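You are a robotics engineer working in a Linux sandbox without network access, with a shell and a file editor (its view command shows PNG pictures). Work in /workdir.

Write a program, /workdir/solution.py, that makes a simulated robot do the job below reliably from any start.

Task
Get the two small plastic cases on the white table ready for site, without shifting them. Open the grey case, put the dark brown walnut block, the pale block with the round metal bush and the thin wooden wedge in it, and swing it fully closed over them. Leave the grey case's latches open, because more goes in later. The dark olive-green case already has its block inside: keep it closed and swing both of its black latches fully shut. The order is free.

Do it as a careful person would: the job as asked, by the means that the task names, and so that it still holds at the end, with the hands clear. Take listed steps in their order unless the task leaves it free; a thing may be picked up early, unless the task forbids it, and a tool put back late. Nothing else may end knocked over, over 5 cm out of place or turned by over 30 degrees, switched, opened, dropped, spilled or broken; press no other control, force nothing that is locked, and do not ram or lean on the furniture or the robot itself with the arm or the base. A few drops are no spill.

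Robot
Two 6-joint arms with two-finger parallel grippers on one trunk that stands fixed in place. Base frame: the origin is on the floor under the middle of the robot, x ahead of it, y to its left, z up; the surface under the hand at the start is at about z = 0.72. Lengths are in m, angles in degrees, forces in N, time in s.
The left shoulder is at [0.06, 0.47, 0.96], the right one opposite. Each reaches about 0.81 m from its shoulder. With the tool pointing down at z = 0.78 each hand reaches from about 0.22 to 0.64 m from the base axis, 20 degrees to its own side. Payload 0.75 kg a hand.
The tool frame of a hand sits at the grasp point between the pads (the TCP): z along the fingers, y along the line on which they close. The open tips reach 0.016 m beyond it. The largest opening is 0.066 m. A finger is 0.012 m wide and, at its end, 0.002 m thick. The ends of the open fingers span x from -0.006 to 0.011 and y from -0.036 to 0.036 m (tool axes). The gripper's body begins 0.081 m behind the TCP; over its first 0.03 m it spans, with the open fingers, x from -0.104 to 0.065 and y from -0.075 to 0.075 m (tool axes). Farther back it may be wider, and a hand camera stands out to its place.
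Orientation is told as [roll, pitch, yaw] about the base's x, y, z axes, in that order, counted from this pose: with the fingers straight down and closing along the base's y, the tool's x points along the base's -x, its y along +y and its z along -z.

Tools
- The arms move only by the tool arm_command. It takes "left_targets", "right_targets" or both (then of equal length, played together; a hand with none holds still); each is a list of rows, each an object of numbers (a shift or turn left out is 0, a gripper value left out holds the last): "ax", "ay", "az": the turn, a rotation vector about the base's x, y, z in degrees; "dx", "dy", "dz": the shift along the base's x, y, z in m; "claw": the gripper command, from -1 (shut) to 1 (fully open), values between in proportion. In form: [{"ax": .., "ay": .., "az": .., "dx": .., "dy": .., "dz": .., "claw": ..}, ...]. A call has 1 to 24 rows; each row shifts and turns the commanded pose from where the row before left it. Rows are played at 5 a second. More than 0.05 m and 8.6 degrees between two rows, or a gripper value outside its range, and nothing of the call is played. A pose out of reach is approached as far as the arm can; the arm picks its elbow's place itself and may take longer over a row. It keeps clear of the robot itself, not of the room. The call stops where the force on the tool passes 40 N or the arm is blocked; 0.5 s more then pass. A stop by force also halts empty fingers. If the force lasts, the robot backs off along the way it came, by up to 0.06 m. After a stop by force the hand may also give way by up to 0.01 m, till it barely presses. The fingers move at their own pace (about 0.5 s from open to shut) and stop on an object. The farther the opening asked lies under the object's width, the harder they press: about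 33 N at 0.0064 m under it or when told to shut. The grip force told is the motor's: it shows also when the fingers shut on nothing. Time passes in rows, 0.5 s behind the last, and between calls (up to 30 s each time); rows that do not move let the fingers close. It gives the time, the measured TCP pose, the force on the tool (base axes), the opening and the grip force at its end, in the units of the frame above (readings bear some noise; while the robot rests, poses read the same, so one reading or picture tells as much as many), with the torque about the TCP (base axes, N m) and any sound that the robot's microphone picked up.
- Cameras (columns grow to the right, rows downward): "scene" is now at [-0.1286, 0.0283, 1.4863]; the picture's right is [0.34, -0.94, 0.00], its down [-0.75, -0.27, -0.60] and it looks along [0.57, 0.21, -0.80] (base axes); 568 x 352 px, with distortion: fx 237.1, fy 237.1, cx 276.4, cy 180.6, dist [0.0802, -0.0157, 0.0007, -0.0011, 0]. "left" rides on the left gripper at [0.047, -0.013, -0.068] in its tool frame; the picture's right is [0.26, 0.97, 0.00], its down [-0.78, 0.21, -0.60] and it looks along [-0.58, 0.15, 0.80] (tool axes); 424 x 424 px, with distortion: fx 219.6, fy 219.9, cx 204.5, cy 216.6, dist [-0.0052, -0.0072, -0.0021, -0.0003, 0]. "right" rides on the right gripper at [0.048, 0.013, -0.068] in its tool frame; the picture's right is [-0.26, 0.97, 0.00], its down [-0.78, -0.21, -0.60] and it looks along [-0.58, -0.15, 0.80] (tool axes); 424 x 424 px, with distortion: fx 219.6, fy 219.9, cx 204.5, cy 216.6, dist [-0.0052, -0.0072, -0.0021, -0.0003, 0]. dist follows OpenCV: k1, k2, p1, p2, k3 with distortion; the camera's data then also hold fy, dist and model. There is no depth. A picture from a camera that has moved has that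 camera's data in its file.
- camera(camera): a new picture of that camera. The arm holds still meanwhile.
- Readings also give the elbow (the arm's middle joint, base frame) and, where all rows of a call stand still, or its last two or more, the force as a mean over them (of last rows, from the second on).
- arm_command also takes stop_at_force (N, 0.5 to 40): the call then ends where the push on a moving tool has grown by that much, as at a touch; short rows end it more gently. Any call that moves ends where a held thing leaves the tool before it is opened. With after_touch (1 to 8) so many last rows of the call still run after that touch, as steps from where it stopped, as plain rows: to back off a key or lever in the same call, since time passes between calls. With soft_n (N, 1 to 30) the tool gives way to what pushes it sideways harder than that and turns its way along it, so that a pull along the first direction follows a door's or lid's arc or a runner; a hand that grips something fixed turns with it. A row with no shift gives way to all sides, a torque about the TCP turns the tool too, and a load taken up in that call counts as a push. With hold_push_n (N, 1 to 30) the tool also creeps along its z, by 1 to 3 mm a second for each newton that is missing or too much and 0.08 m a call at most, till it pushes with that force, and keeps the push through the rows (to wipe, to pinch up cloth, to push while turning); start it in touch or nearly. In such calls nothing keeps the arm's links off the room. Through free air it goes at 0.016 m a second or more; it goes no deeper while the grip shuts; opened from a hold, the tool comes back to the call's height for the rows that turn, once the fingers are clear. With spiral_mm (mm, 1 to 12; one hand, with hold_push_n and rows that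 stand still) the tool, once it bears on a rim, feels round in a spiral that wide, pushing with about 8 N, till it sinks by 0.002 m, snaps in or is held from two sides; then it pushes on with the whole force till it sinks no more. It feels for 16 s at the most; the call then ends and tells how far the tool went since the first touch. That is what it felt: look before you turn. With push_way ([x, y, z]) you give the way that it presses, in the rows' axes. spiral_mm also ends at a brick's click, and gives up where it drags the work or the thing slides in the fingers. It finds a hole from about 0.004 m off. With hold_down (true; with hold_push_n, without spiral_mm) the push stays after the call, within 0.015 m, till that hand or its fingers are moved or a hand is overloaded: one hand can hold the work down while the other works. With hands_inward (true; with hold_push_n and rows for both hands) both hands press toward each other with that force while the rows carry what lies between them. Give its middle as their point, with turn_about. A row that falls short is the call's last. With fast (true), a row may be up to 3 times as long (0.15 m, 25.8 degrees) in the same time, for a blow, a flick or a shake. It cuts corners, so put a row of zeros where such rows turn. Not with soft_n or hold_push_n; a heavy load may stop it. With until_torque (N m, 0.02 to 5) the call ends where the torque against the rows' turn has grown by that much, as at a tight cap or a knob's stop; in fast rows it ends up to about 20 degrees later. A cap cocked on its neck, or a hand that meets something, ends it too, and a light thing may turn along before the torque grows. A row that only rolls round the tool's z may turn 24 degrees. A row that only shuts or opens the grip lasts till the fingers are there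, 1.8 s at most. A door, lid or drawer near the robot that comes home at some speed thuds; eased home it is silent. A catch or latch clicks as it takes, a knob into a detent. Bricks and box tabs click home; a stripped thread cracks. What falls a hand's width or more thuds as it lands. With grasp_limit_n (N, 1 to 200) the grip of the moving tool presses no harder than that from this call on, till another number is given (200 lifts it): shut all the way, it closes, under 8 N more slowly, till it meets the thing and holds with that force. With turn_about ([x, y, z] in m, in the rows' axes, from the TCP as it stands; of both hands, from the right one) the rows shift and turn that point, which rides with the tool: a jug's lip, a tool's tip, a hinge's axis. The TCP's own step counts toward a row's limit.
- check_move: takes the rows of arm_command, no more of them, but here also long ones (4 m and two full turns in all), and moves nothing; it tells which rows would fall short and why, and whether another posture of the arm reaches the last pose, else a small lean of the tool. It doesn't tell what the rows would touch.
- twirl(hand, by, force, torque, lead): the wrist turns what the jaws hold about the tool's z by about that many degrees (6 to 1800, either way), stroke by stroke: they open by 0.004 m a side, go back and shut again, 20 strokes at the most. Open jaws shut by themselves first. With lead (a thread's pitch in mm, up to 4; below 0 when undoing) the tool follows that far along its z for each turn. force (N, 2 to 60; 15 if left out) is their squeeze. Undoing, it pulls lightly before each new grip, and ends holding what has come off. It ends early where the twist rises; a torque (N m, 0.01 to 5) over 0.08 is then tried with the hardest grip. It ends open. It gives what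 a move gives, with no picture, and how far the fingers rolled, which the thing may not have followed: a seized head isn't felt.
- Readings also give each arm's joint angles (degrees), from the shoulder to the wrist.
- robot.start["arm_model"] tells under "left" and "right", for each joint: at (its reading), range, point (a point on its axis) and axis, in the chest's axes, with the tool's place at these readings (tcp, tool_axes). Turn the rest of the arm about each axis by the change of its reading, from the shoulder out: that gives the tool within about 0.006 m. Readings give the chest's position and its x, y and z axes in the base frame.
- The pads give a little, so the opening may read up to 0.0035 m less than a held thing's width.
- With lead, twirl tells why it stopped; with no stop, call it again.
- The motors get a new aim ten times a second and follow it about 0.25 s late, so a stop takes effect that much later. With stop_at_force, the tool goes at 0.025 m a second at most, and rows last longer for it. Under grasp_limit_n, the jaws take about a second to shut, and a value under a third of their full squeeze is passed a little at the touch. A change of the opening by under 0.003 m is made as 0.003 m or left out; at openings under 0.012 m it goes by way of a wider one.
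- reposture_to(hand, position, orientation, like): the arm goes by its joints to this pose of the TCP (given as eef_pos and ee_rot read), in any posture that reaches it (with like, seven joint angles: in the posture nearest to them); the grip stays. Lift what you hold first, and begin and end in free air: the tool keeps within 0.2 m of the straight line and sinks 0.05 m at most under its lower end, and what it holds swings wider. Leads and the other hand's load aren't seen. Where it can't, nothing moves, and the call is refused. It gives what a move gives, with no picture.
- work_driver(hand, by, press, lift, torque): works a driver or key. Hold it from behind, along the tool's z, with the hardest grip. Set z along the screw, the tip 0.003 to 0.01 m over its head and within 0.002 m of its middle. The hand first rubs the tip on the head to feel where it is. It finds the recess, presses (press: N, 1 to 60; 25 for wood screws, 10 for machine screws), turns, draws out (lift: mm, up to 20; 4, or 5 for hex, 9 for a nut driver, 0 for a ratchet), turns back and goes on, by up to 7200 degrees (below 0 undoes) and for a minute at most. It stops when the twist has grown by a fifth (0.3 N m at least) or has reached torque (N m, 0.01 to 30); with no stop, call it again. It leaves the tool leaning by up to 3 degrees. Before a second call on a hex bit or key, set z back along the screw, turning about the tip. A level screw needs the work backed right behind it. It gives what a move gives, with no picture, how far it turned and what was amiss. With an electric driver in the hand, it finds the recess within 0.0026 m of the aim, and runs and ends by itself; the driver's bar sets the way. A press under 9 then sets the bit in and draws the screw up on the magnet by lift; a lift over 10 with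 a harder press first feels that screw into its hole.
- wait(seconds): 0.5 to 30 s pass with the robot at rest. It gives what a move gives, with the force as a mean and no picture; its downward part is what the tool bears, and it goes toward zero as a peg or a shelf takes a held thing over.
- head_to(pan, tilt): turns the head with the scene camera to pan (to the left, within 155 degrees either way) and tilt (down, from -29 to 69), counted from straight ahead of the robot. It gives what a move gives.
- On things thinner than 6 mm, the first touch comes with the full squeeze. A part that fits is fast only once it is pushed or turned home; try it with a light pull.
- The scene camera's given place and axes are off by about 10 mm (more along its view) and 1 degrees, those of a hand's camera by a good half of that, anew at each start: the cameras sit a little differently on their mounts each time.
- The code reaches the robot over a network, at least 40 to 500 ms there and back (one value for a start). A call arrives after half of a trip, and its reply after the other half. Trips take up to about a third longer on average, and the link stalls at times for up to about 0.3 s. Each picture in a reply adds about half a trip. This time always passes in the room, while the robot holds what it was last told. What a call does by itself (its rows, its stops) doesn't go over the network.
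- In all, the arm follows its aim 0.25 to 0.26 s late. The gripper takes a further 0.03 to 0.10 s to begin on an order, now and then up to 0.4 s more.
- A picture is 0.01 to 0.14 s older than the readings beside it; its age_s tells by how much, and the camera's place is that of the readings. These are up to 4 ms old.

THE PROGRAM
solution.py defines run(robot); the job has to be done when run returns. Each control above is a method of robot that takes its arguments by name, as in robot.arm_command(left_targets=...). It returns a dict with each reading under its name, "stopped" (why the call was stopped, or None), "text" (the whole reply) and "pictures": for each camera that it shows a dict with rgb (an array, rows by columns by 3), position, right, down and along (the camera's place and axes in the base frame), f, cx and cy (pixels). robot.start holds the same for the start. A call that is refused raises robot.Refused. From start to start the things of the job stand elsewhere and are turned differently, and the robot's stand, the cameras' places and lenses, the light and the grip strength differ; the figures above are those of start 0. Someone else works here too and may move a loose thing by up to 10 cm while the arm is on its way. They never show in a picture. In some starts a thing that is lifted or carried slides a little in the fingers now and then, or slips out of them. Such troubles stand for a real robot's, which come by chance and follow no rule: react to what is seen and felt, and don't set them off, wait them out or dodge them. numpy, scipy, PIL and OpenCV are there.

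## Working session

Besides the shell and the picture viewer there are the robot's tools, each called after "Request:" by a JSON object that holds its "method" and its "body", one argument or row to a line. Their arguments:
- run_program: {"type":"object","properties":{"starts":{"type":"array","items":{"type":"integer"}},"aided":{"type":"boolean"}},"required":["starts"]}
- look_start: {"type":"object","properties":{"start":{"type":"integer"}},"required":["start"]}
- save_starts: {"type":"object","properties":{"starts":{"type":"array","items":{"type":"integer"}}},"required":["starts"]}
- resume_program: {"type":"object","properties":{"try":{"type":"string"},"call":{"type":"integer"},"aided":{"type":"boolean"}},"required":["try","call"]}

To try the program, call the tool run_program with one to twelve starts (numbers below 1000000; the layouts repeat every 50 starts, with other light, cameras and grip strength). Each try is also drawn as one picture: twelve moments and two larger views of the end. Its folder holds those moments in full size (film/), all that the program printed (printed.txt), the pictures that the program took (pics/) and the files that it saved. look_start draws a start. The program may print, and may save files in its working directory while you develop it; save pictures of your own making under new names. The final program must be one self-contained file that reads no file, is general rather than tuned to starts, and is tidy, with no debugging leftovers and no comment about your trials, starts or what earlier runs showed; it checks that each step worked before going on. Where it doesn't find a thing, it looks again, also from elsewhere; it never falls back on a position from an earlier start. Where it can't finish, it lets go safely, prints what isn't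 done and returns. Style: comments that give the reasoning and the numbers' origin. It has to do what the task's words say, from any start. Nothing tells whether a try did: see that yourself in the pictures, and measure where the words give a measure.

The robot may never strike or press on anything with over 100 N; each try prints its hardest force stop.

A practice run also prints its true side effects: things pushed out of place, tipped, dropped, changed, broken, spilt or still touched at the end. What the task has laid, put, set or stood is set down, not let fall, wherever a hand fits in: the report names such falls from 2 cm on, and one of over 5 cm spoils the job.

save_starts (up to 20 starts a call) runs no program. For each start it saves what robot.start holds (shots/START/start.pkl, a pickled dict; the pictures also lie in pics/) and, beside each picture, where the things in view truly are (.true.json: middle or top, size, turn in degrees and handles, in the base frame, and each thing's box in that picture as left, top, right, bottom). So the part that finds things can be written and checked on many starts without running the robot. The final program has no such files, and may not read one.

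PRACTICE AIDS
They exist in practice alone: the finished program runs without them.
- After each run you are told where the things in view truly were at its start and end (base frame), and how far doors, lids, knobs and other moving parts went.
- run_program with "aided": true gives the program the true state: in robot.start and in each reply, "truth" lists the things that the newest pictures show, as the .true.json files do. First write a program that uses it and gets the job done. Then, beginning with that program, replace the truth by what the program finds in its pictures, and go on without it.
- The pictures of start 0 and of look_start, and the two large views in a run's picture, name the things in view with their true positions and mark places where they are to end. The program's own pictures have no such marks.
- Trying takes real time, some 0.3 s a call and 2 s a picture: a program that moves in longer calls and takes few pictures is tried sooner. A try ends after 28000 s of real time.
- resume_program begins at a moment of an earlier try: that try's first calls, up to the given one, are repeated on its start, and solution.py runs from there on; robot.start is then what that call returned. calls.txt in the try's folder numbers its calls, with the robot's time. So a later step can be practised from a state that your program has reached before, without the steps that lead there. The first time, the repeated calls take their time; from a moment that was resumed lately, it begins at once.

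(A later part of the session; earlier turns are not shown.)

```bash
cd /workdir && cat src/60_plan.py
```

```text
# ---------------------------------------------------------------- planning

CARRY = 0.095       # a lift that takes a piece from the table or the case's floor 0.02 m over the rim


def hand_at(pose, gap):
    return moved(hand(round(gap, 3)), *pose)


def forearm_at(arm, q):
    points = arm.forward(q)[2]
    along = unit(points[3] - points[4])
    side = unit(cross(UP, along))
    return [FOREARM.moved(points[4], np.c_[along, side, cross(along, side)])]


def strain(arm, pose):
    """How awkward a pose is: 0 if easy, inf if out of reach, more with the wrist's axes in line or the elbow stretched.

    With the elbow bent by 45 degrees or less, friction alone reads 30 to 40 N, which can stop a move.
    """
    q = arm.solve(pose)
    if q is None:
        return np.inf
    elbow, wrist = np.degrees(q[[2, 4]])
    return np.inf if elbow < 25 or wrist < 6 else max(max(70 - elbow, 0) ** 2 / 20 ** 2, (20 - wrist) / 14)


def rest_frame(piece):
    """Axes along, across and up for the face that a piece lies on, in its own frame, and its half sizes along them."""
    rest = max((about("x", angle) for angle in (0, 90, 180, 270)), key=lambda r: (piece.pose[1] @ r)[2, 2])
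    return rest, np.abs(rest.T @ piece.size) / 2


class Grasp:
    """A way to hold a piece: the tool's pose in the piece's frame, the width held, and what that costs."""

    def __init__(self, hold, width, depth, cost):
        self.hold, self.width, self.cost = hold, width, cost
        self.depth = depth                                  # of the fingertips under the piece's top
        self.gap = min(width + 0.016, FULL_GAP)             # on the way in
        self.release = min(width + 0.008, FULL_GAP)
        self.tool = self.room = self.shift = None           # filled in by best_grasp


def grasps(piece):
    """All grasps that are worth a try, the best first: upright, deep and at the centre of mass."""
    rest, half = rest_frame(piece)
    thin, outline, every = piece.name == "wedge", piece.shape[0].points @ rest, []
    for offset, tilt, height, flip in itertools.product(np.arange(-48, 49, 6) / 1000, range(-40, 41, 10),
                                                        (0.003,) if thin else (0.010, 0.020), (0, 180)):
        along = piece.middle + offset
        if -half[0] + 0.011 < along < (0.005 if thin else half[0] - 0.011):     # the wedge's thin end is too low
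            axes = about("y", tilt) @ about("z", flip) @ TOOL_DOWN
            tip = np.array([along + (0 if thin else 0.016 * axes[0, 2]), 0, height - half[2]])
            width = np.ptp(outline[np.abs(outline[:, 0] - tip[0]) < 0.006, 1])
            every.append(Grasp((rest @ (tip - axes @ FINGERTIP), rest @ axes), width, 2 * half[2] - height,
                               (offset / 0.02) ** 2 + (tilt / 30) ** 2 + (height > 0.012)))
    if piece.name == "bushed block" and piece.pose[1][2, 2] > 0.9:
        for yaw in range(0, 360, 30):       # by the rim of its bush, if there is no room beside it
            axes = about("z", yaw) @ TOOL_DOWN
            every.append(Grasp((np.array([0, 0, 0.026]) - axes @ FINGERTIP, axes), 0.028, 0.018, 4))
    return sorted(every, key=lambda grasp: grasp.cost)


def spots(piece, case, others):
    """Places on the case's floor, 8 mm clear of its walls and the others, as (cost, pose)."""
    rest, thin = rest_frame(piece)[0], piece.name == "wedge"
    grid = np.stack(np.meshgrid(np.arange(-0.255, -0.03, 0.006), np.arange(-0.075, 0.076, 0.006)), -1).reshape(-1, 2)
    found = []
    for yaw in (0, 180, 90, 270):
        own = all_corners(piece.shape) @ rest @ about("z", yaw).T
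        low, high = grid + own.min(0)[:2], grid + own.max(0)[:2]
        room = np.minimum(low - INSIDE[:, 0], INSIDE[:, 1] - high).min(1)
        for solid in others:
            corners = case.local(solid.corners)[:, :2]
            room = np.minimum(room, np.maximum(corners.min(0) - high, low - corners.max(0)).max(1))
        axes = case.frame[1] @ about("z", yaw) @ rest.T
        found += [(np.sum(((spot - piece.home) / 0.02) ** 2) + 3 * (yaw % 180 > 0) + 2 * (yaw == 180 and thin),
                   (case.at(np.r_[spot, FLOOR - own[:, 2].min()]), axes)) for spot in grid[room > 0.008]]
    return found


def spots_on(block, wedge):
    """Places for the wedge on top of a block, for when the fingers no longer fit in beside the blocks."""
    (rest, half), (own, thickness) = rest_frame(block), rest_frame(wedge)
    return [(6, joined(joined(block.pose, (rest @ UP * (half[2] + thickness[2]), rest)), (np.zeros(3), about("z", yaw) @ own.T)))
            for yaw in (0, 180) if half[2] + thickness[2] < 0.036]      # so that it stays under the rim


def squeeze(room, enough):
    """The cost of having less room than enough."""
    return np.inf if room < 0.001 else 8 * max(1 - room / enough, 0) ** 2 + (room < enough)


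def way_out(piece, obstacles):
    """The first move of a lift: off the table, and sideways if an open latch or the like overhangs the piece."""
    def swept(a, b):
        return clearance([Solid(np.r_[solid.corners + a, solid.corners + b], 0.01) for solid in piece.solids()], obstacles)

    lift, options = 0.004 * UP, []
    least = min(swept(lift, lift) - 0.001, 0.005)
    for length, angle in [(0, 0), *itertools.product((0.008, 0.016, 0.024), range(0, 360, 30))]:
        shift = lift + about("z", angle) @ [length, 0, 0]
        if swept(lift, shift) >= least:
            options.append(((length - shift[0] / 2) / 8 - min(swept(shift, shift + CARRY * UP), 0.006), shift))
    return min(options, key=lambda option: option[0])[1]


def best_spot(arm, hold, gap, free, obstacles, limit=np.inf):
    """The cheapest of the free spots that the hand, holding a piece so, can go down to: (cost, pose)."""
    best, tried = (limit, None), 0
    for cost, spot in free:
        if cost >= best[0] or tried > 60:
            break
        tool = joined(spot, hold)
        wrist = tool[0] - 0.2 * tool[1][:, 2]
        if np.linalg.norm(wrist - arm.points[1]) > 0.595:   # the arm's length from shoulder to wrist
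            continue
        tried += 1
        room = clearance(hand_at(tool, gap), obstacles)
        if cost + squeeze(room, 0.012) < best[0]:
            room = min(room, *(clearance(hand_at(raised(tool, rise), gap), obstacles) for rise in (0.05, CARRY)))
            cost += squeeze(room, 0.012) + 2 * max(strain(arm, tool), strain(arm, raised(tool, CARRY)))
            best = min(best, (cost, spot), key=lambda option: option[0])
    return best


def best_grasp(arm, piece, free, obstacles):
    """The grasp that serves best both for picking the piece up and for setting it down, or None."""
    best, bush, shift = (np.inf, None), piece.solids()[1:], way_out(piece, obstacles)
    for grasp in grasps(piece):
        if not free or grasp.cost + free[0][0] >= best[0]:
            break
        tool = joined(piece.pose, grasp.hold)
        grasp.cost += 3 * sum(apart(tool, failed) < 0.015 for failed in piece.failed)
        room = clearance(hand_at(tool, grasp.gap), obstacles)
        if grasp.cost + squeeze(room, 0.008) >= best[0] or clearance(hand_at(tool, grasp.gap), bush) < 0.006:
            continue
        lifted = [(tool[0] + shift + rise * UP, tool[1]) for rise in (0, 0.015, 0.03, 0.05, CARRY)]
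        awkward = max(strain(arm, pose) for pose in (tool, backed(tool, 0.07), lifted[-1]))
        if awkward == np.inf:
            continue
        room = min(room, clearance(forearm_at(arm, arm.solve(tool)), obstacles),
                   *(clearance(hand_at(backed(tool, length), grasp.gap), obstacles) for length in (0.02, 0.045, 0.07)),
                   *(clearance(hand_at(pose, grasp.width), obstacles) for pose in lifted))
        cost = grasp.cost + squeeze(room, 0.008) + 2 * awkward
        if cost + free[0][0] < best[0]:
            more, spot = best_spot(arm, grasp.hold, grasp.release, free, obstacles, best[0] - cost)
            if spot is not None:
                grasp.tool, grasp.room, grasp.shift = tool, room, shift
                best = cost + more, grasp
    return best[1]
```

```bash
cd /workdir && head -c 28000 src/70_job.py
```

```text
# ---------------------------------------------------------------- the job

# Tool places and [roll, pitch, yaw] for looking over the table. They turn each joint both ways,
# which the calibration needs. The last of each list is where that hand waits.
SURVEY = {
    "left": [((0.33, 0.25, 1.00), (0, 15, -15)), ((0.44, 0.25, 0.96), (0, 25, -15)), ((0.44, 0.36, 0.96), (0, 12, -50)),
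             ((0.32, 0.36, 1.05), (-15, 5, -30)), ((0.27, 0.28, 0.93), (0, -12, 0)), ((0.30, 0.14, 0.97), (12, 5, 15)),
             ((0.38, 0.12, 0.96), (15, 5, 45)), ((0.33, 0.12, 1.04), (0, 12, -20)), ((0.30, 0.36, 1.02), (0, 10, 0))],
    "right": [((0.33, -0.09, 1.02), (0, 12, 15)), ((0.40, -0.12, 0.97), (0, 18, 15)), ((0.40, -0.24, 0.98), (0, 12, 50)),
              ((0.32, -0.24, 1.07), (15, 5, 30)), ((0.26, -0.12, 0.95), (0, -12, 0)), ((0.28, -0.02, 0.99), (-5, 5, -15)),
              ((0.34, 0.00, 0.98), (8, -5, -40)), ((0.30, -0.32, 1.02), (0, 10, 20))]}
LID_OPEN = 82       # the lid's weight is over the hinge here, and it is still clear of what stands behind
CASE_SEEN = 0.42    # a case's edges have a strength of 0.5 to 0.6 where it stands


def survey_poses(arm):
    return [(np.array(place), tool_axes(*angles)) for place, angles in SURVEY[arm.side]]


def lever(arm, case, point, slope, gap=FULL_GAP):
    """The tool's pose that has its lower fingertip at a point of the case's frame.

    The jaws stand one over the other and point at the hinge, sloping down by that many degrees.
    Each hand is rolled to the side on which its wrist has room.
    """
    axes = about("y", slope - 90) @ about("z", -90 if arm.side == "left" else 90) @ TOOL_DOWN
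    tip = FINGERTIP - [0, np.sign(axes[2, 1]) * gap / 2, 0]
    return joined(case.frame, (point - axes @ tip, axes))


def fit_case(case, views, guess, spread):
    """The case's state near a guess that may be off by spread (m), and its edges' strength."""
    return fit(views, lambda state: case.put(state).solids(), guess, [spread, spread, min(spread, 0.003), 300 * spread])


def fit_lid(case, views, guesses):
    """The lid's angle, the shift by which the case shows off its place, and the edges' strength.

    Without the shift, a camera that is 2 mm off would pass for a turn of the lid by 3 degrees.
    A low lid is judged against the case's body; for an upright one, a shift ahead is a turn.
    """
    def fit_from(guess):
        def solids(state):
            other = case.put(case.state + np.r_[state[1:], 0], lid=state[0])
            return other.solids() if guess < 30 else other.lid_solids()

        return fit(views, solids, [guess, 0, 0, 0], [1, 0.003, 0.003, 0.003] if guess < 30 else [2, 1e-6, 0.003, 0.003])

    state, strength = max(map(fit_from, guesses), key=lambda found: found[1])
    note("lid", (state * [1, 1000, 1000, 1000]).round(1), round(strength, 2))
    return state[0], state[1:], strength


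class Job:
    def __init__(self, robot):
        self.robot = robot
        self.left, self.right = Arm(robot, "left"), Arm(robot, "right")
        self.grey, self.olive = Case("grey case", 74), Case("olive case", 113)
        self.pieces, self.clutter = pieces(), []

    # ------------------------------------------------------------ getting about

    def obstacles(self, without=None):
        things = [self.grey, self.olive] + [piece for piece in self.pieces if piece.pose is not None]
        return [ROBOT_BASE] + self.clutter + [solid for thing in things if thing is not without for solid in thing.solids()]

    def travel(self, arm, goal, carried=None, claw=None, least=0.003):
        """Go to a pose by the lowest way that stays 0.02 m clear of things (or as its ends are), else by the clearest."""
        obstacles = self.obstacles(carried) + [TABLE_TOP]
        load = carried.solids(joined(inverted(arm.pose), carried.pose)) if carried else []

        def room(pose, q):
            return clearance(hand_at(pose, max(arm.gap, claw or 0)) + moved(load, *pose) + forearm_at(arm, q), obstacles)

        start, end = arm.pose, arm.solve(goal)
        if end is None or room(goal, end) < least:
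            raise Trouble(f"the {arm.side} hand can't get to {goal[0].round(3)}")
        enough = min(0.02, room(start, arm.q + arm.offsets) - 0.002, room(goal, end) - 0.002)
        best = (min(enough, 0.008), None)
        for height, aside in itertools.product((0, 0.86, 0.90, 0.95, 1.0), ([0, 0, 0], [-0.08, 0, 0], [0, -0.08, 0])):
            way = arm.way(*[(np.r_[place[:2], max(place[2], height)] + aside, axes) for place, axes in (start, goal)], goal)
            narrowest = min(room(*step) for step in way) if way else -np.inf
            if narrowest >= best[0]:
                best = narrowest, way
            if narrowest >= enough:
                break
        if best[1] is None:
            raise Trouble(f"the {arm.side} hand finds no clear way to {goal[0].round(3)}")
        arm.go(*[pose for pose, _ in best[1]], claw=claw)

    def views_from(self, arm, poses):
        """Pictures from those of the poses that are open to the hand."""
        views = []
        for pose in poses:
            with contextlib.suppress(Trouble):
                self.travel(arm, pose, claw=FULL_GAP, least=0.02)
                views.append(arm.look())
        return views or [arm.look()]

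    def withdraw(self, arm):
        """Let go, and draw the hand back along its fingers if it is down among the things."""
        arm.grip(min(arm.gap + 0.008, FULL_GAP), grasp_limit_n=200)
        if clearance(hand_at(arm.pose, arm.gap), self.obstacles() + [TABLE_TOP]) < 0.025:
            for goal in (backed(arm.pose, 0.07), raised(arm.pose, 0.07)):
                if arm.solve(goal) is not None:
                    arm.move(goal, pace=0.01)
                    return

    # ------------------------------------------------------------ finding things

    def survey(self):
        """Calibrate both arms and find the cases and the pieces; if need be, again from a little higher."""
        arms = [self.left, self.right]
        views = [View(arm, self.robot.start["pictures"][arm.side]) for arm in arms]
        self.right.go(survey_poses(self.right)[-1], claw=FULL_GAP)
        for rise in (0, 0.02, 0.04):
            for arm in arms:
                for pose in survey_poses(arm):
                    arm.go(raised(pose, rise), pace=0.04, claw=FULL_GAP)
                    views.append(arm.look())
            if calibrate(arms, views) and self.find_case(self.grey, views) and self.find_case(self.olive, views):
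                for arm, case in zip(arms, (self.grey, self.olive)):
                    arm.clarity *= fit_case(case, [view for view in views if view.arm is arm], case.state, 0.002)[1] / 0.6
                self.clutter = tall_things(views, [self.grey, self.olive])
                self.find_pieces([view for view in views if view.arm is self.left])
                return
            views = []
        raise Trouble("the cases are nowhere to be seen")

    def find_case(self, case, views):
        """Find a case with its lid as it was last seen; says whether it did."""
        guesses = case_guesses(views, case, 3) if case.lid < 30 else [case.state]
        state, _ = max((fit_case(case, views, guess, 0.006) for guess in guesses), key=lambda found: found[1])
        state, strength = fit_case(case, views, state, 0.002)
        note(case.name, state.round(4), round(strength, 2))
        if strength > CASE_SEEN:
            case.state = state
        return strength > CASE_SEEN

    def refit_case(self, case, views):
        """Correct a case's place from near views, which share the arm's present error."""
        state, strength = fit_case(case, views, case.state, 0.003)
        note("refit", case.name, ((state - case.state) * [1000, 1000, 1000, 1]).round(1), round(strength, 2))
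        if strength < CASE_SEEN:
            raise Trouble(f"the {case.name} doesn't show where it was")
        case.state = state

    def find_pieces(self, views):
        """Search for the loose pieces: the big ones first, so that the wedge isn't taken for a part of them."""
        loose = self.loose()
        for piece in loose:
            piece.pose = None
        for piece in self.pieces:
            if piece not in loose:      # it is in the case, but a falling one may have nudged it
                strength, pose = fit_piece(views, piece, piece.pose, [0.008, 0.008, 0.002, 0, 0, 8], self.obstacles(piece))
                piece.pose = pose if strength > piece.least else piece.pose
        for piece in loose[::-1]:
            strength, pose = find_piece(views, piece, self.obstacles())
            note(piece.name, pose, round(strength, 2), truth_of(piece))
            piece.pose = pose if strength > piece.least else None

    def look_again(self, arm, shift):
        """Find out afresh how things stand on that arm's side, from the first places shifted by so much."""
        views = self.views_from(arm, [(place + shift, axes) for place, axes in survey_poses(arm)])
        if arm is self.right:
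            self.find_case(self.olive, views)
            return
        angle, _, strength = fit_lid(self.grey, views, range(0, 106, 7))
        self.grey.lid = max(angle, 0.0) if strength > 0.3 else 0.0
        self.find_case(self.grey, views)
        self.find_pieces(views)

    # ------------------------------------------------------------ the olive case's latches

    def shut_latch(self, which):
        """Swing a latch up with the lower fingertip, till it snaps over the lid."""
        arm, case = self.right, self.olive

        def behind(angle, out=0.0):
            # While the latch leans out, it is its finger tab, 9.5 mm high, that rests on the sloping pad.
            off = np.interp(angle, [0, 10, 30, 55, 70], [0.001, 0.0025, 0.0062, 0.0095, 0.0127]) + out
            return lever(arm, case, LATCH_PIVOTS[which] + about("y", -angle) @ [-off, 0, 0.042], 35)

        self.travel(arm, backed(behind(LATCH_OPEN, 0.007), 0.10), claw=FULL_GAP)
        views = [arm.look()]
        arm.reach(backed(behind(LATCH_OPEN, 0.007), 0.04), 0.002)
        self.refit_case(case, views + [arm.look()])
        arm.reach(backed(behind(LATCH_OPEN, 0.007), 0.025), 0.001, pace=0.01)
        arm.go(behind(LATCH_OPEN, 0.007), pace=0.006)
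        arm.heard = ""
        for angle in (62, 50, 38, 28, 20, 14, 10, 7, 4, 1, -2):     # small steps at the end, so as not to push the case
            arm.go(behind(angle), pace=0.004)
            if "click" in arm.heard:
                break
        arm.go(behind(angle, 0.01), pace=0.004)
        arm.go(backed(behind(angle, 0.01), 0.04), pace=0.01)
        view, body = arm.look(), case.lid_solids() + moved(case.body + case.front, *case.frame)
        fits = [fit([view], lambda state: case.put(latches=[state[0]] * 2).latch_solids(which), [guess], [2], body)
                for guess in (0, 12, 25, 40, 55, LATCH_OPEN)]
        seen = max(fits, key=lambda found: found[1])[0][0]
        note("latch", which, angle, [(round(a[0]), round(b, 2)) for a, b in fits])
        if seen > (20 if "click" in arm.heard else 3):              # the picture tells small angles less surely
            case.latches[which] = seen
            raise Trouble("a latch of the olive case has not taken")
        case.latches[which] = 0

    # ------------------------------------------------------------ the grey lid

    def open_lid(self):
        """Lift the lid by its lip with the lower fingertip, along its arc."""
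        arm, case = self.left, self.grey
        first = max(case.lid - 1, 0)

        def under_lip(angle, out=0.0):
            return lever(arm, case, about("y", angle) @ [-0.2885 - out, 0, 0.001 + 0.006 * min((angle - first) / 5, 1)],
                         np.interp(angle, [20, LID_OPEN], [35, 18]))

        self.travel(arm, backed(under_lip(first, 0.012), 0.08), claw=FULL_GAP)
        views = [arm.look()]
        arm.reach(backed(under_lip(first, 0.012), 0.03), 0.002)
        self.refit_case(case, views + [arm.look()])
        arm.reach(under_lip(first, 0.014), 0.0008, pace=0.01)
        arm.go(under_lip(first), pace=0.004)
        angles = [first] + [angle for angle in (4, 12, 22, 34, 46, 58, 68, 76, LID_OPEN) if angle > first + 2]
        for a, b in zip(angles, angles[1:]):        # in short moves, each of which corrects the last one's lag
            arm.go(*[under_lip(angle) for angle in np.linspace(a, b, 5)[1:]], pace=0.008)
        arm.go(backed(under_lip(LID_OPEN), 0.03), pace=0.006)
        arm.go(backed(under_lip(LID_OPEN), 0.10))
        angle, _, strength = fit_lid(case, [arm.look()], [LID_OPEN])
        if strength < 0.3:
            raise Trouble("the grey lid has not stayed open")
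        case.lid = angle

    def close_lid(self):
        """Pinch the lid's front wall and draw it over; then let it ride down on the lower pad.

        Upright, the lid has to be pulled. Under 55 degrees its weight takes over, and the jaws
        open and turn to the slope at which the finger can be drawn out from under it.
        """
        arm, case, shift = self.left, self.grey, np.zeros(3)

        def under_rim(angle, slope, gap, below=0.0):
            """The lower pad bears the front wall's inner or outer edge, 0.018 m behind its tip."""
            edge = about("y", angle) @ [-0.276 if angle > slope else -0.2825, 0, 0] + shift * angle / LID_OPEN
            return lever(arm, case, edge + about("y", slope) @ [0.018, 0, -below], slope, gap)

        def round_wall():
            return under_rim(case.lid, 5, 0.04, 0.008)      # the wall and its lip are 0.021 m thick

        self.travel(arm, backed(round_wall(), 0.10), claw=0.04)
        views = [arm.look()]
        arm.reach(backed(round_wall(), 0.045), 0.002)
        angle, shift, strength = fit_lid(case, views + [arm.look()], [case.lid - 5, case.lid, case.lid + 5])
        if strength < 0.3:
            raise Trouble("the grey lid doesn't show where it was")
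        case.lid = angle
        arm.reach(backed(round_wall(), 0.03), 0.001, pace=0.01)
        arm.go(round_wall(), pace=0.008)
        arm.grip(0, grasp_limit_n=4)                        # lightly, so that the wall can turn between the pads
        note("pinch", arm.gap)
        for angle in np.linspace(case.lid, 56, 5)[1:]:      # erring low presses the case down; high would lift it
            arm.go(under_rim(angle, 5, 0.021), pace=0.008, free=False)
            note("   pull", arm.gap, ((arm.pose[0] - under_rim(angle, 5, 0.021)[0]) * 1000).round(1), arm.force)
            if arm.gap < 0.01:
                raise Trouble("the grey lid is not between the fingers")
        for angle, slope, gap in ((53, 8, 0.025), (50, 14, 0.033), (46, 22, 0.045), (42, 30, 0.058), (36, 35, FULL_GAP)):
            arm.go(under_rim(angle, slope, gap), pace=0.008, claw=gap, grasp_limit_n=200)
        for a, b in ((36, 24), (24, 12), (12, 6), (6, 3)):
            arm.go(*[under_rim(angle, 35, FULL_GAP) for angle in np.linspace(a, b, 4)[1:]], pace=0.008)
        for x in (-0.278, -0.286, -0.294, -0.305):          # the lip slides down the pad till the lid is home
            arm.go(lever(arm, case, np.array([x, 0, 0.004]), 35), pace=0.003)
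        arm.go(backed(arm.pose, 0.05), pace=0.01)
        angle, _, strength = fit_lid(case, [arm.look()], (0, 3, 6, 10))
        if strength < CASE_SEEN or angle > 1.2:
            raise Trouble("the grey lid is not fully closed")
        case.lid = 0.0

    # ------------------------------------------------------------ the pieces

    def is_packed(self, piece):
        """Whether a piece was last seen between the grey case's walls and low enough for the lid."""
        if piece.pose is None:
            return False
        corners = self.grey.local(all_corners(piece.solids()))
        within = (corners[:, :2] > INSIDE[:, 0] - 0.006) & (corners[:, :2] < INSIDE[:, 1] + 0.006)
        return within.all() and corners[:, 2].max() < 0.012

    def loose(self):
        """The pieces that have yet to be set down in the case."""
        return [piece for piece in self.pieces if piece.fallen or not self.is_packed(piece)]

    def free_spots(self, piece):
        others = [other.solids() if self.is_packed(other) else other.at_home(self.grey)
                  for other in self.pieces if other is not piece]
        free, (wedge, _, walnut) = spots(piece, self.grey, sum(others, [])), self.pieces
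        if piece is wedge and walnut not in self.loose():
            free += spots_on(walnut, wedge)
        return sorted(free, key=lambda spot: spot[0])

    def choose(self):
        """The next piece and its grasp: in the order of the list, but one that a neighbour cramps may wait."""
        options, loose = [], [piece for piece in self.loose() if piece.pose is not None]
        for piece in loose:
            grasp = best_grasp(self.left, piece, self.free_spots(piece), self.obstacles(piece))
            if grasp:
                neighbours = [solid for other in loose if other is not piece for solid in other.solids()]
                if grasp.room > 0.006 and grasp.cost < 3 or clearance(piece.solids(), neighbours) >= 0.03:
                    return piece, grasp
                options.append((piece, grasp))
            elif self.is_packed(piece):
                piece.fallen = False
                raise Trouble(f"the {piece.name} fell into the case, and there is no room to lift it and set it down")
        if not options:
            raise Trouble(f"there is no room to grasp the {loose[0].name}" if loose else
                          f"the {self.loose()[0].name} is nowhere to be seen")
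        return options[0]

    def approach(self, piece, grasp):
        """Bring the open hand over a piece. Returns False if things have been moved, so that the plan is out of date."""
        arm = self.left
        self.travel(arm, backed(joined(piece.pose, grasp.hold), 0.07), claw=grasp.gap)
        for length in (0.07, grasp.depth + 0.012):
            arm.reach(backed(joined(piece.pose, grasp.hold), length), 0.002, pace=0.015)
            views, changed = [arm.look()], False
            for thing in [piece] + [other for other in self.loose() if other is not piece and other.pose is not None]:
                strength, pose = follow_piece(views, thing, self.obstacles(thing))
                note("near", thing.name, pose, round(strength, 2), truth_of(thing))
                if strength < thing.least and thing is piece:
                    raise Trouble(f"the {piece.name} doesn't show where it was")
                far = strength > thing.least + 0.05 * (thing is not piece) and apart(pose, thing.pose) > 0.012
                if thing is piece or far and np.linalg.norm(pose[0] - piece.pose[0]) < 0.13:
                    thing.pose, changed = pose, changed or far
            if changed:
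                arm.go(backed(arm.pose, 0.075 - length))
                return False
        return True

    def holds(self, grasp):
        """The pads give a little, so the opening reads up to 3.5 mm less than the width."""
        return grasp.width - 0.005 < self.left.gap < grasp.width + 0.003

    def pick(self, piece, grasp):
        """Go down round the piece and grip it."""
        arm, tool = self.left, joined(piece.pose, grasp.hold)
        arm.reach(backed(tool, grasp.depth + 0.005), 0.0008, pace=0.006)
        if not all(arm.feel(backed(tool, length), 0.006) for length in (grasp.depth - 0.009, 0)):
            raise Trouble(f"a finger has met something beside the {piece.name}")
        arm.grip(0)
        note("gap", arm.gap)
        if not self.holds(grasp):
            raise Trouble(f"the {piece.name} is not between the fingers as it should be")
        grasp.hold = joined(inverted(piece.pose), arm.pose)

    def lift(self, piece, grasp):
        arm, tool = self.left, self.left.pose
        if grasp.shift[:2].any():
            arm.go(raised(tool, grasp.shift[2]), (tool[0] + grasp.shift, tool[1]), pace=0.005)
        arm.go((tool[0] + grasp.shift + (CARRY - grasp.shift[2]) * UP, tool[1]), pace=0.015)
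        self.refit_hold(piece, grasp)

    def refit_hold(self, piece, grasp):
        """See how the piece sits in the fingers: it can slide along the pads and swing about their axis."""
        view = self.left.look()

        def held(state):
            return joined(joined((view.tcp, view.tool), (state[:3], about("y", state[3]))), inverted(grasp.hold))

        fits = [fit([view], lambda state: piece.solids(held(state)), [x, 0, z, swing], [0.004, 0.001, 0.004, 4], (), piece.colour)
                for x, z, swing in itertools.product((0, -0.012, 0.012), (0, 0.012), (0, -14, 14))]
        state, strength = max(fits, key=lambda found: found[1] + 0.03 * (found is fits[0]))
        note("in hand", (state * [1000, 1000, 1000, 1]).round(1), round(strength, 2), round(fits[0][1], 2), "gap", self.left.gap, held(state), truth_of(piece))
        if not self.holds(grasp):
            raise Trouble(f"the {piece.name} has slipped out")
        piece.pose = held(state)
        grasp.hold = joined(inverted(piece.pose), (view.tcp, view.tool))
        return strength > 0.8 * piece.least

    def set_down(self, piece, grasp, spot):
        """Lower the held piece on to a spot; says whether it got there."""
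        arm = self.left
        self.travel(arm, raised(joined(spot, grasp.hold), CARRY), piece)
        if not self.refit_hold(piece, grasp):
            return False
        tool = joined(spot, grasp.hold)
        arm.reach(raised(tool, CARRY), 0.004)
        if not all(arm.feel(raised(tool, height), 0.01) for height in (0.06, 0.035, 0.012)):
            arm.go(raised(tool, CARRY), pace=0.015)
            return False
        arm.feel(tool, 0.004)
        return self.holds(grasp)

    def pack(self):
        """Try to get one more piece into the case. A way to grasp it that has failed is avoided from then on."""
        piece, grasp = self.choose()
        note("pack", piece.name, "cost", round(grasp.cost, 1), "room", round(grasp.room * 1000), "hold", (grasp.hold[0] * 1000).round(), "shift", (grasp.shift * 1000).round())
        try:
            if self.approach(piece, grasp):
                self.transfer(piece, grasp)
        except Trouble:
            piece.failed.append(grasp.tool)
            raise

    def transfer(self, piece, grasp):
        """Move a piece into the case. If it can't be set down there, it goes back to where it was."""
        arm, origin, placed = self.left, (piece.pose[0] + grasp.shift * [1, 1, 0], piece.pose[1]), False
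        self.pick(piece, grasp)
        try:
            self.lift(piece, grasp)
            _, spot = best_spot(arm, grasp.hold, grasp.release, self.free_spots(piece), self.obstacles(piece))
            placed = spot is not None and self.set_down(piece, grasp, spot)
        finally:
            if not placed and self.holds(grasp):
                self.put_back(piece, grasp, origin)
            piece.pose, piece.fallen = None, not self.holds(grasp)
        if not placed:
            raise Trouble(f"the {piece.name} could not be set down in the case")
        arm.grip(grasp.release)
        arm.go(raised(joined(spot, grasp.hold), 0.04), pace=0.01)
        arm.go(raised(joined(spot, grasp.hold), CARRY))
        strength, pose = fit_piece([arm.look()], piece, spot, [0.004, 0.004, 0.003, 0, 0, 3], self.obstacles())
        note("set", pose, ((pose[0] - spot[0]) * 1000).round(1), round(strength, 2), truth_of(piece))
        if strength < piece.least:
            raise Trouble(f"the {piece.name} doesn't show where it was set down")
        piece.pose = pose

    def put_back(self, piece, grasp, origin):
        """Lower a piece that is still held to where it came from or, failing that, to what is under it."""
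        arm = self.left
        with contextlib.suppress(Trouble):
            arm.go(raised(arm.pose, max(joined(origin, grasp.hold)[0][2] + CARRY - arm.pose[0][2], 0)), pace=0.015)
            piece.pose = joined(arm.pose, inverted(grasp.hold))
            self.travel(arm, raised(joined(origin, grasp.hold), CARRY), piece)
        while self.holds(grasp) and arm.feel(raised(arm.pose, -0.012), 0.006):
            pass

    # ------------------------------------------------------------ the whole

    def persist(self, arm, next_step, failures):
        """Do steps while there are any. After one that fails, draw back and look again, up to so many times."""
        for _ in range(failures + 12):
            step = next_step()
            if step is None:
                break
            try:
                mark(self)
                step()
            except (Trouble, self.robot.Refused) as trouble:
                print(f"A step failed: {trouble}.")
                note("TROUBLE", trouble)
                self.withdraw(arm)
                failures -= 1
                if failures == 0:
                    break
                mark(self)
                self.look_again(arm, about("z", 135 * failures) @ [0.02, 0, 0])
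        self.travel(arm, survey_poses(arm)[-1], claw=FULL_GAP)

    def olive_step(self):
        return next((functools.partial(self.shut_latch, which) for which in (1, 0) if self.olive.latches[which]), None)

    def grey_step(self):
        if self.loose():
            return self.pack if self.grey.lid > 75 else self.open_lid
        return self.close_lid if self.grey.lid > 60 else self.open_lid if self.grey.lid > 1.2 else None

    def undone(self):
        return ([f"the {piece.name} is not in the grey case" for piece in self.loose()]
                + ["the grey case is not closed"] * int(self.grey.lid > 1.2)
                + ["a latch of the olive case is not shut"] * np.count_nonzero(self.olive.latches))


def run(robot):
    job = Job(robot)
    try:
        job.survey()
        job.persist(job.right, job.olive_step, 3)
        job.persist(job.left, job.grey_step, 8)
    except (Trouble, robot.Refused) as trouble:
        print(f"Stopped: {trouble}.")
    print("Not done: " + "; ".join(job.undone()) + "." if job.undone() else "Done.")
```

```bash
cd /workdir && tail -c +28001 src/70_job.py; cat dev/build.py dev/spy.py dev/drop.py
```

```text
import glob,sys
parts=[open(f).read() for f in sorted(glob.glob('/workdir/src/*.py'))]
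parts+=[open(f).read() for f in sys.argv[1:]]
open('/workdir/solution.py','w').write(''.join(parts))


import pickle, time
np.set_printoptions(suppress=True, linewidth=200)
T0 = time.process_time()
def fmt(x):
    if isinstance(x, tuple) and len(x) == 2 and getattr(x[1], 'shape', 0) == (3, 3):
        return f"{(x[0]*1000).round(1)} yaw {np.degrees(np.arctan2(x[1][1,0],x[1][0,0])):.1f} tilt {np.degrees(np.arccos(np.clip(x[1][2,2],-1,1))):.1f}"
    return str(x)
def note(*a): print(f"[{SPY.clock:.0f} c{SPY.calls}]", *map(fmt, a), file=open('notes.txt', 'a'))
def brief(T, names):
    T = T['things'] if isinstance(T, dict) else T
    return ' | '.join(f"{t['name'][:5]+t['name'][-4:]} " + (f"{t['now']}" if 'now' in t else f"{(np.array(t['centre'])*1000).round().astype(int)} {t.get('yaw')} {t.get('tilt')}") for t in T if any(n in t['name'] for n in names) and 'inside' not in t['name'])
WATCH = ['pull jig']
def note_truth(arm, target, cam='scene'):
    p, R = arm.pose
    s = f"err {((p-target[0])*1000).round(1)} {np.degrees(turn_between(target[1],R)).round(1)} F {arm.force} gap {arm.gap}"
    if 'truth' in SPY.start: s += ' ' + brief(SPY.camera(camera=cam)['truth'], WATCH)
    note('   ', s)
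def truth_of(piece): return 'TRUE ' + brief(getattr(SPY, 'truth', []), {'wedge': ['oak wedge'], 'bushed block': ['bush'], 'walnut block': ['rough walnut']}[piece.name])
class Spy:
    truth = []
    def __init__(s, robot): s.robot, s.start, s.Refused, s.calls, s.clock, s.log = robot, robot.start, robot.Refused, 0, 0, []
    def __getattr__(s, name):
        def call(**kw):
            o = getattr(s.robot, name)(**kw); s.calls += 1; s.clock = o.get('clock', s.clock)
            if 'truth' in o and name == 'camera': s.truth = o['truth']
            if o.get('stopped'): note('STOPPED', o['stopped'][:150])
            extra = {k: v for k, v in o.items() if k not in s.start and k not in ('heard', 'truth', 'stopped', 'pictures') and 'joints allow' not in k and 'mean force' not in k}
            odd = [l for l in o['text'].split('\n') if l.split(':')[0] not in o and l]
            if (extra or odd) and name != 'camera': note('EXTRA', extra, odd)
            if o.get('heard'): note('HEARD', o['heard'])
            return o
        return call
VIEWS = []
_init = View.__init__
def _keep(self, arm, picture):
    _init(self, arm, picture); VIEWS.append((SPY.calls, arm.side, picture, self.q, self.gap))
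View.__init__ = _keep
MOVES = []
_move = Arm.move
def _logged(self, *poses, **kw):
    q0, sag = self.q.copy(), self.sag.copy(); r = _move(self, *poses, **kw)
    MOVES.append(dict(call=SPY.calls, side=self.side, q0=q0, q1=self.q.copy(), cmd=self.inverse(*self.command, self.q)[0], want=self.inverse(*poses[-1], self.q + self.offsets)[0] - self.offsets, sag=sag, n=len(poses), err=self.pose[0] - poses[-1][0], F=self.force, T=self.reply[self.side + '_wrist_torque'], gap=self.gap, kw=kw, r=r))
    return r
Arm.move = _logged
def state_of(job):
    return dict(arms={a.side: {k: getattr(a, k) for k in ('offsets', 'mount', 'white', 'clarity', 'sag', 'lead', 'slack', 'command', 'nominal_mount', 'at', 'points', 'axes', 'tcp', 'tool', 'limits')} for a in (job.left, job.right)},
                cases=[(c.state, c.lid, c.latches) for c in (job.grey, job.olive)], pieces=[p.pose for p in job.pieces], clutter=[c.corners for c in job.clutter])
STATES = {}
def mark(job): STATES[SPY.calls] = copy.deepcopy(state_of(job)); note('mark', brief(getattr(SPY, 'truth', []), ['jig case']).replace('lid','l').replace('case','c'))
def restore(robot, folder, call):
    start, states, _ = pickle.load(open(f'/workdir/runs/{folder}/log.pkl', 'rb')); S = states[call]
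    start = pickle.load(open(f'/workdir/shots/{int(folder.split("start")[1])}/start.pkl', 'rb'))
    now = robot.start; robot.start = start; job = Job(robot); robot.start = now
    for a in (job.left, job.right):
        a.clarity = 1.0; a.__dict__.update(S['arms'][a.side])
        if a.side + '_eef_pos' in now: a.take(now)
        else: a.take(robot.wait(seconds=0.5))
    for c, v in zip((job.grey, job.olive), S['cases']): c.state, c.lid, c.latches = v
    for p, v in zip(job.pieces, S['pieces']): p.pose = v
    job.clutter = [Solid(c, 0.01) for c in S['clutter']]; robot.calls = call
    return job
job_run = run
def main(robot): job_run(robot)
def run(robot):
    global SPY
    SPY = Spy(robot)
    try: main(SPY)
    except Exception:
        import traceback; note(traceback.format_exc(limit=-4)); print(traceback.format_exc()[-150:])
    pickle.dump((robot.start, STATES, VIEWS), open('log.pkl', 'wb')); pickle.dump(MOVES, open('moves.pkl', 'wb')); print('cpu', round(time.process_time() - T0))
def install_drops(job, seed, count, where=None):
    """Dev only: let pieces go at random points of the carry."""
    rng, S = np.random.default_rng(seed), dict(left=count, phase=None, n=0)
    pick, move = Job.pick, Arm.move
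    def picked(self, piece, grasp):
        pick(self, piece, grasp); S['n'] = 0; S['piece'] = piece
        S['phase'] = (rng.uniform(*where) if where else rng.uniform(0, 2)) if S['left'] and (not piece.fallen or rng.random() < 0.3) else None
    def moved_(self, *poses, **kw):
        ph = S['phase']
        if ph is not None:
            d = poses[-1][0] - self.pose[0]
            if ph < 1 and d[2] > 0.05: poses = [(self.pose[0] + d * (0.5 + 0.5 * ph), poses[-1][1])]
            elif ph >= 1 and np.hypot(*d[:2]) > 0.04: poses = poses[:max(1, int(round(len(poses) * (ph - 1))))]
            else: return move(self, *poses, **kw)
            S['phase'] = None; S['left'] -= 1
            move(self, *poses, **kw); self.grip(min(self.gap + 0.012, FULL_GAP)); self.grip(0)
            SPY.camera(camera='scene'); note('DROP', S['piece'].name, round(ph, 2), self.pose[0].round(3), truth_of(S['piece']))
            return 'the held thing left the tool'
        return move(self, *poses, **kw)
    Job.pick, Arm.move = picked, moved_
def main(robot):
    job = Job(robot); job.survey(); seed = int(robot.start['left_eef_pos'][0] * 1e4)
    install_drops(job, seed, 4)
    job.persist(job.left, lambda: job.grey_step() if job.loose() else None, 7); print(job.undone())
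```

```bash
cd /workdir && cat dev/lib.py dev/t40.py dev/ed.py dev/digest.py; ls runs | tail -20; nproc
```

```text
import glob,pickle,json,sys,time,os
sys.path.insert(0,'/workdir/dev')
for f in sorted(glob.glob('/workdir/src/*.py')): exec(compile(open(f).read(),f,'exec'))
from ov import grid
np.set_printoptions(suppress=True,linewidth=180)
class Fake:
    def __init__(s,start): s.start=start
def load6(s,run='006'):
    start,log=pickle.load(open(f'/workdir/runs/{run}_start{s}/log.pkl','rb'))
    r=Fake(start);arms={h:Arm(r,h) for h in('left','right')}
    V=[View(arms[h],start['pictures'][h]) for h in arms]
    for h,o,p in log:
        if h=='scene': continue
        arms[h].take(o);V.append(View(arms[h],p))
    return start,list(arms.values()),V
def truth(s):
    T={}
    for c in ['scene','left','right']:
        for t in json.load(open(f'/workdir/shots/{s}/pics/000_{c}.true.json'))['things']:
            n=t['name']
            if 'latch' in n: n=('olive ' if t['pivot'][2]>0.78 else 'grey ')+n
            T[n]=t
    return T
S6=[0,2,3,6,7,8,11,22]
def start_of(s): return pickle.load(open(f'/workdir/shots/{s}/start.pkl','rb'))
def arms_of(s,f='/workdir/dev/mounts2.pkl'):
    M=pickle.load(open(f,'rb'));r=Fake(start_of(s));A={}
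    for h in('left','right'):
        a=Arm(r,h);a.mount=M[s,h][0];a.offsets=M[s,h][3];A[h]=a
    return A
def load_pic(A,f,gap=0.066):
    j=json.load(open(f+'.json')); j['rgb']=cv2.imread(f+'.png')[...,::-1]
    a=A[f.split('_')[-1]]; place,axes=camera_pose(j); tool=axes@a.nominal_mount[1].T; p=place-tool@a.nominal_mount[0]
    q=np.radians(a.robot.start[a.side+'_joint angles'])[a.JOINTS]; p0,R0=a.forward(q)[:2]; sp=turn_between(R0,tool)
    for k in np.linspace(0,1,9)[1:]: q,ok=a.inverse(p0+(p-p0)*k,turn(sp*k)@R0,q)
    a.q=q;a.gap=gap; return View(a,j)
def wire(v,segs,S=3,crop=None,gamma=0.5,col=(0,0,255)):
    im=cv2.resize(v.rgb[...,::-1],None,fx=S,fy=S,interpolation=cv2.INTER_CUBIC); im=(255*(im/255.)**gamma).astype(np.uint8)
    for a,b in segs:
        px=(v.project(np.linspace(a,b,6))+.5)*S-.5
        cv2.polylines(im,[(px*16).round().astype(np.int32)],False,col,1,cv2.LINE_AA,4)
    if crop: im=im[crop[1]*S:crop[3]*S,crop[0]*S:crop[2]*S]
    return im
def box_segs(lo,hi,o=0):
    C=np.array([[(lo,hi)[i][0],(lo,hi)[j][1],(lo,hi)[k][2]] for i in(0,1) for j in(0,1) for k in(0,1)])+o
    return [(C[a],C[b]) for a in range(8) for b in range(a) if bin(a^b).count('1')==1]
def tri(obs):
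    N=np.zeros((3,3));r=np.zeros(3)
    for v,px in obs:
        w=unit(v.local_rays([px])[0]@v.axes.T);P=np.eye(3)-np.outer(w,w);N+=P;r+=P@v.place
    X=np.linalg.solve(N,r);return X,[np.linalg.norm(v.project(X)-px).round(1) for v,px in obs]
def dots(v,solids,others=[],S=3,gamma=0.5,im=None,col=(0,0,255)):
    if im is None:
        im=cv2.resize(v.rgb[...,::-1],None,fx=S,fy=S,interpolation=cv2.INTER_CUBIC); im=(255*(im/255.)**gamma).astype(np.uint8)
    sh,ol=visible_edges(v,solids,others); P=np.vstack([s.points for s in solids])
    for p,o in zip((v.project(P[sh])+.5)*S-.5,ol[sh]): cv2.circle(im,tuple((p*16).round().astype(int).tolist()),18,col if o else (0,255,0),-1,cv2.LINE_AA,4)
    return im
def crop_to(im,v,P,S,size):
    c=((v.project(P).mean(0))*S).astype(int); x=np.clip(c[0]-size[0]//2,0,im.shape[1]-size[0]); y=np.clip(c[1]-size[1]//2,0,im.shape[0]-size[1]); return im[y:y+size[1],x:x+size[0]]
def true_case(s,grey=True):
    T=truth(s); c=Case('grey',74) if grey else Case('olive',113); pre='grey ' if grey else 'olive '
    h=np.array(T['pull jig case lid' if grey else 'hinge jig case lid']['pivot']); l=np.array(T[pre+'left latch']['pivot']); r=np.array(T[pre+'right latch']['pivot']); m=(l+r)/2
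    yaw=np.degrees(np.arctan2(h[1]-m[1],h[0]-m[0])); c.state=np.r_[h,yaw]; return c
def cal6(s):
    start,arms,V=load6(s); M=pickle.load(open('/workdir/dev/mounts2.pkl','rb'))
    for a in arms: a.mount=M[s,a.side][0]; a.offsets=M[s,a.side][3]
    for v in V: v.locate()
    for a in arms: a.white=table_white([v for v in V if v.arm is a])
    return start,arms,V
TN=['oak wedge','bushed block','rough walnut block']
def true_pieces(s):
    T=truth(s); P=pieces()
    for p,n in zip(P,TN): p.pose=(np.array(T[n]['centre']),about('z',T[n]['yaw']))
    return P
def load_run(folder,call=None):
    start,states,raw=pickle.load(open(f'/workdir/runs/{folder}/log.pkl','rb'))
    if not states or call is not None and not isinstance(call,int): states=pickle.load(open(f'/workdir/runs/{call}/log.pkl','rb'))[1]; call=None
    S=states[call or max(states)]; job=Job(Fake(start_of(int(folder.split('start')[1])) if 'left' not in start.get('pictures',{}) or 'arm_model' not in start else start))
    for a in (job.left,job.right): a.clarity=1.0; a.__dict__.update(S['arms'][a.side])
    for c,v in zip((job.grey,job.olive),S['cases']): c.state,c.lid,c.latches=v
    for p,v in zip(job.pieces,S['pieces']): p.pose=v
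    job.clutter=[Solid(c,0.01) for c in S['clutter']]; V={}
    for n,side,pic,q,gap in raw:
        a=getattr(job,side); a.q=q; a.gap=gap; V[n if n else side]=View(a,pic)
    return job,V
def note(*a): print(*a)
def sheet(ims,cols,f='/workdir/dev/m1.png'):
    h=max(i.shape[0] for i in ims); w=max(i.shape[1] for i in ims); ims=[np.pad(i,((0,h-i.shape[0]),(0,w-i.shape[1]),(0,0))) for i in ims]; ims+=[ims[0]*0]*(-len(ims)%cols)
    cv2.imwrite(f,np.vstack([np.hstack(ims[k:k+cols]) for k in range(0,len(ims),cols)]))
exec(open('/workdir/dev/lib.py').read())
ims=[]
for f,c0,c1,k in (('032_start21',143,162,1),('032_start26',233,252,2),('032_start24',175,194,2)):
    job,V=load_run(f,c1); vs=[v for n,v in V.items() if not isinstance(n,str) and c0<n<=c1]; p=job.pieces[k]
    t=time.time(); find_piece(vs,p,job.obstacles(p)); print(len(vs),time.time()-t,len(piece_guesses(vs,p)))
    for v in (vs[0],vs[1],vs[2],vs[6]): ims.append(crop_to(cv2.resize(v.rgb[...,::-1],None,fx=2,fy=2),v,job.grey.at(np.array([[-0.17,0,-0.03]])),2,(400,330)))
sheet(ims,4)
def edit(p, *pairs):
    p='/workdir/'+p; s=open(p).read()
    for a,b in pairs:
        assert s.count(a)==1,(s.count(a),a); s=s.replace(a,b)
    open(p,'w').write(s)
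def between(p,a,b,new):
    p='/workdir/'+p; s=open(p).read(); assert s.count(a)==1,(s.count(a),a); i=s.index(a); j=s.index(b,i+1) if b else len(s); open(p,'w').write(s[:i]+new+s[j:])
"""Short digest of a run's notes: python3 dev/digest.py 023"""
import sys,glob,re,numpy as np
for d in sorted(glob.glob(f'/workdir/runs/{sys.argv[1]}_start*'),key=lambda d:int(d.split('start')[1])):
    L=open(d+'/notes.txt').read().split('\n'); print('==',d.split('/')[-1]); out=[]; cur=None; feel=[]; low={}
    for l in L:
        m=re.match(r'\[(\d+) (c\d+)\] +(.*)',l)
        if not m:
            if l: print('  ',l[:160])
            continue
        t,c,r=m.groups(); f=lambda x:[float(v) for v in re.findall(r'-?\d+\.?\d*',x)]
        if r.startswith('calib'): out.append('cal %.2f'%f(r)[0])
        elif r.startswith(('grey case','olive case')): out.append('%.2f'%f(r)[-1])
        elif r.startswith('refit'): v=f(r); out.append('rf %.0f/%.2f'%(np.linalg.norm(v[:3]),v[-1]))
        elif r.startswith('latch'): out.append('L%d'%f(r)[1])
        elif r.startswith('lid'): v=f(r); out.append('lid %.1f/%.2f'%(v[0],v[-1]))
        elif r.startswith('pack'): cur=r.split()[1]; v=f(r); out.append('\n   %s %s c%.0f r%.0f s%.0f'%(c,cur,v[0],v[1],np.hypot(*v[-3:-1])))
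        elif r.startswith(('near','in hand','set','walnut','bushed','wedge')):
            if r.startswith('near') and r.split()[1]!=cur: continue
            a,b=r.split('TRUE'); p=re.findall(r'\[([^\]]*)\] yaw',a); q=re.findall(r'\[([^\]]*)\]',b)
            e='%.0f'%np.linalg.norm(np.array(f(p[0]))-f(q[0])) if p and q else '?'
            if r.startswith('in hand'): v=f(a); out.append('h%.2f e%s'%(v[4],e)+(' SLID%s'%v[:4] if max(np.abs(v[:4]))>4 else ''))
            else: out.append('%s%.2f e%s'%(r[0],f(a)[-1],e))
        elif r.startswith('DROP'): out.append('\n   '+re.sub(r' +',' ',r)[:120])
        elif r.startswith('feel'):
            v=f(r)
            if max(np.abs(v[:3]))>4.2: out.append('feel%s'%v[:3])
        elif r.startswith('pinch'): out.append(r)
        elif r.startswith('pull'): v=f(r); out.append('%.0f:%.0f'%(v[0]*1000,v[3]))
        elif r.startswith(('mark','gap','HEARD click')): pass
        else: out.append('\n   !! %s %s'%(c,r[:150]))
    print('  ',' '.join(out))
028_start6
029_start11
029_start12
029_start6
029_start7
029_start8
029_start9
030_start13
030_start14
030_start15
030_start16
030_start17
030_start18
030_start19
030_start20
031_start15
032_start21
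032_start24
032_start25
032_start26
2
```

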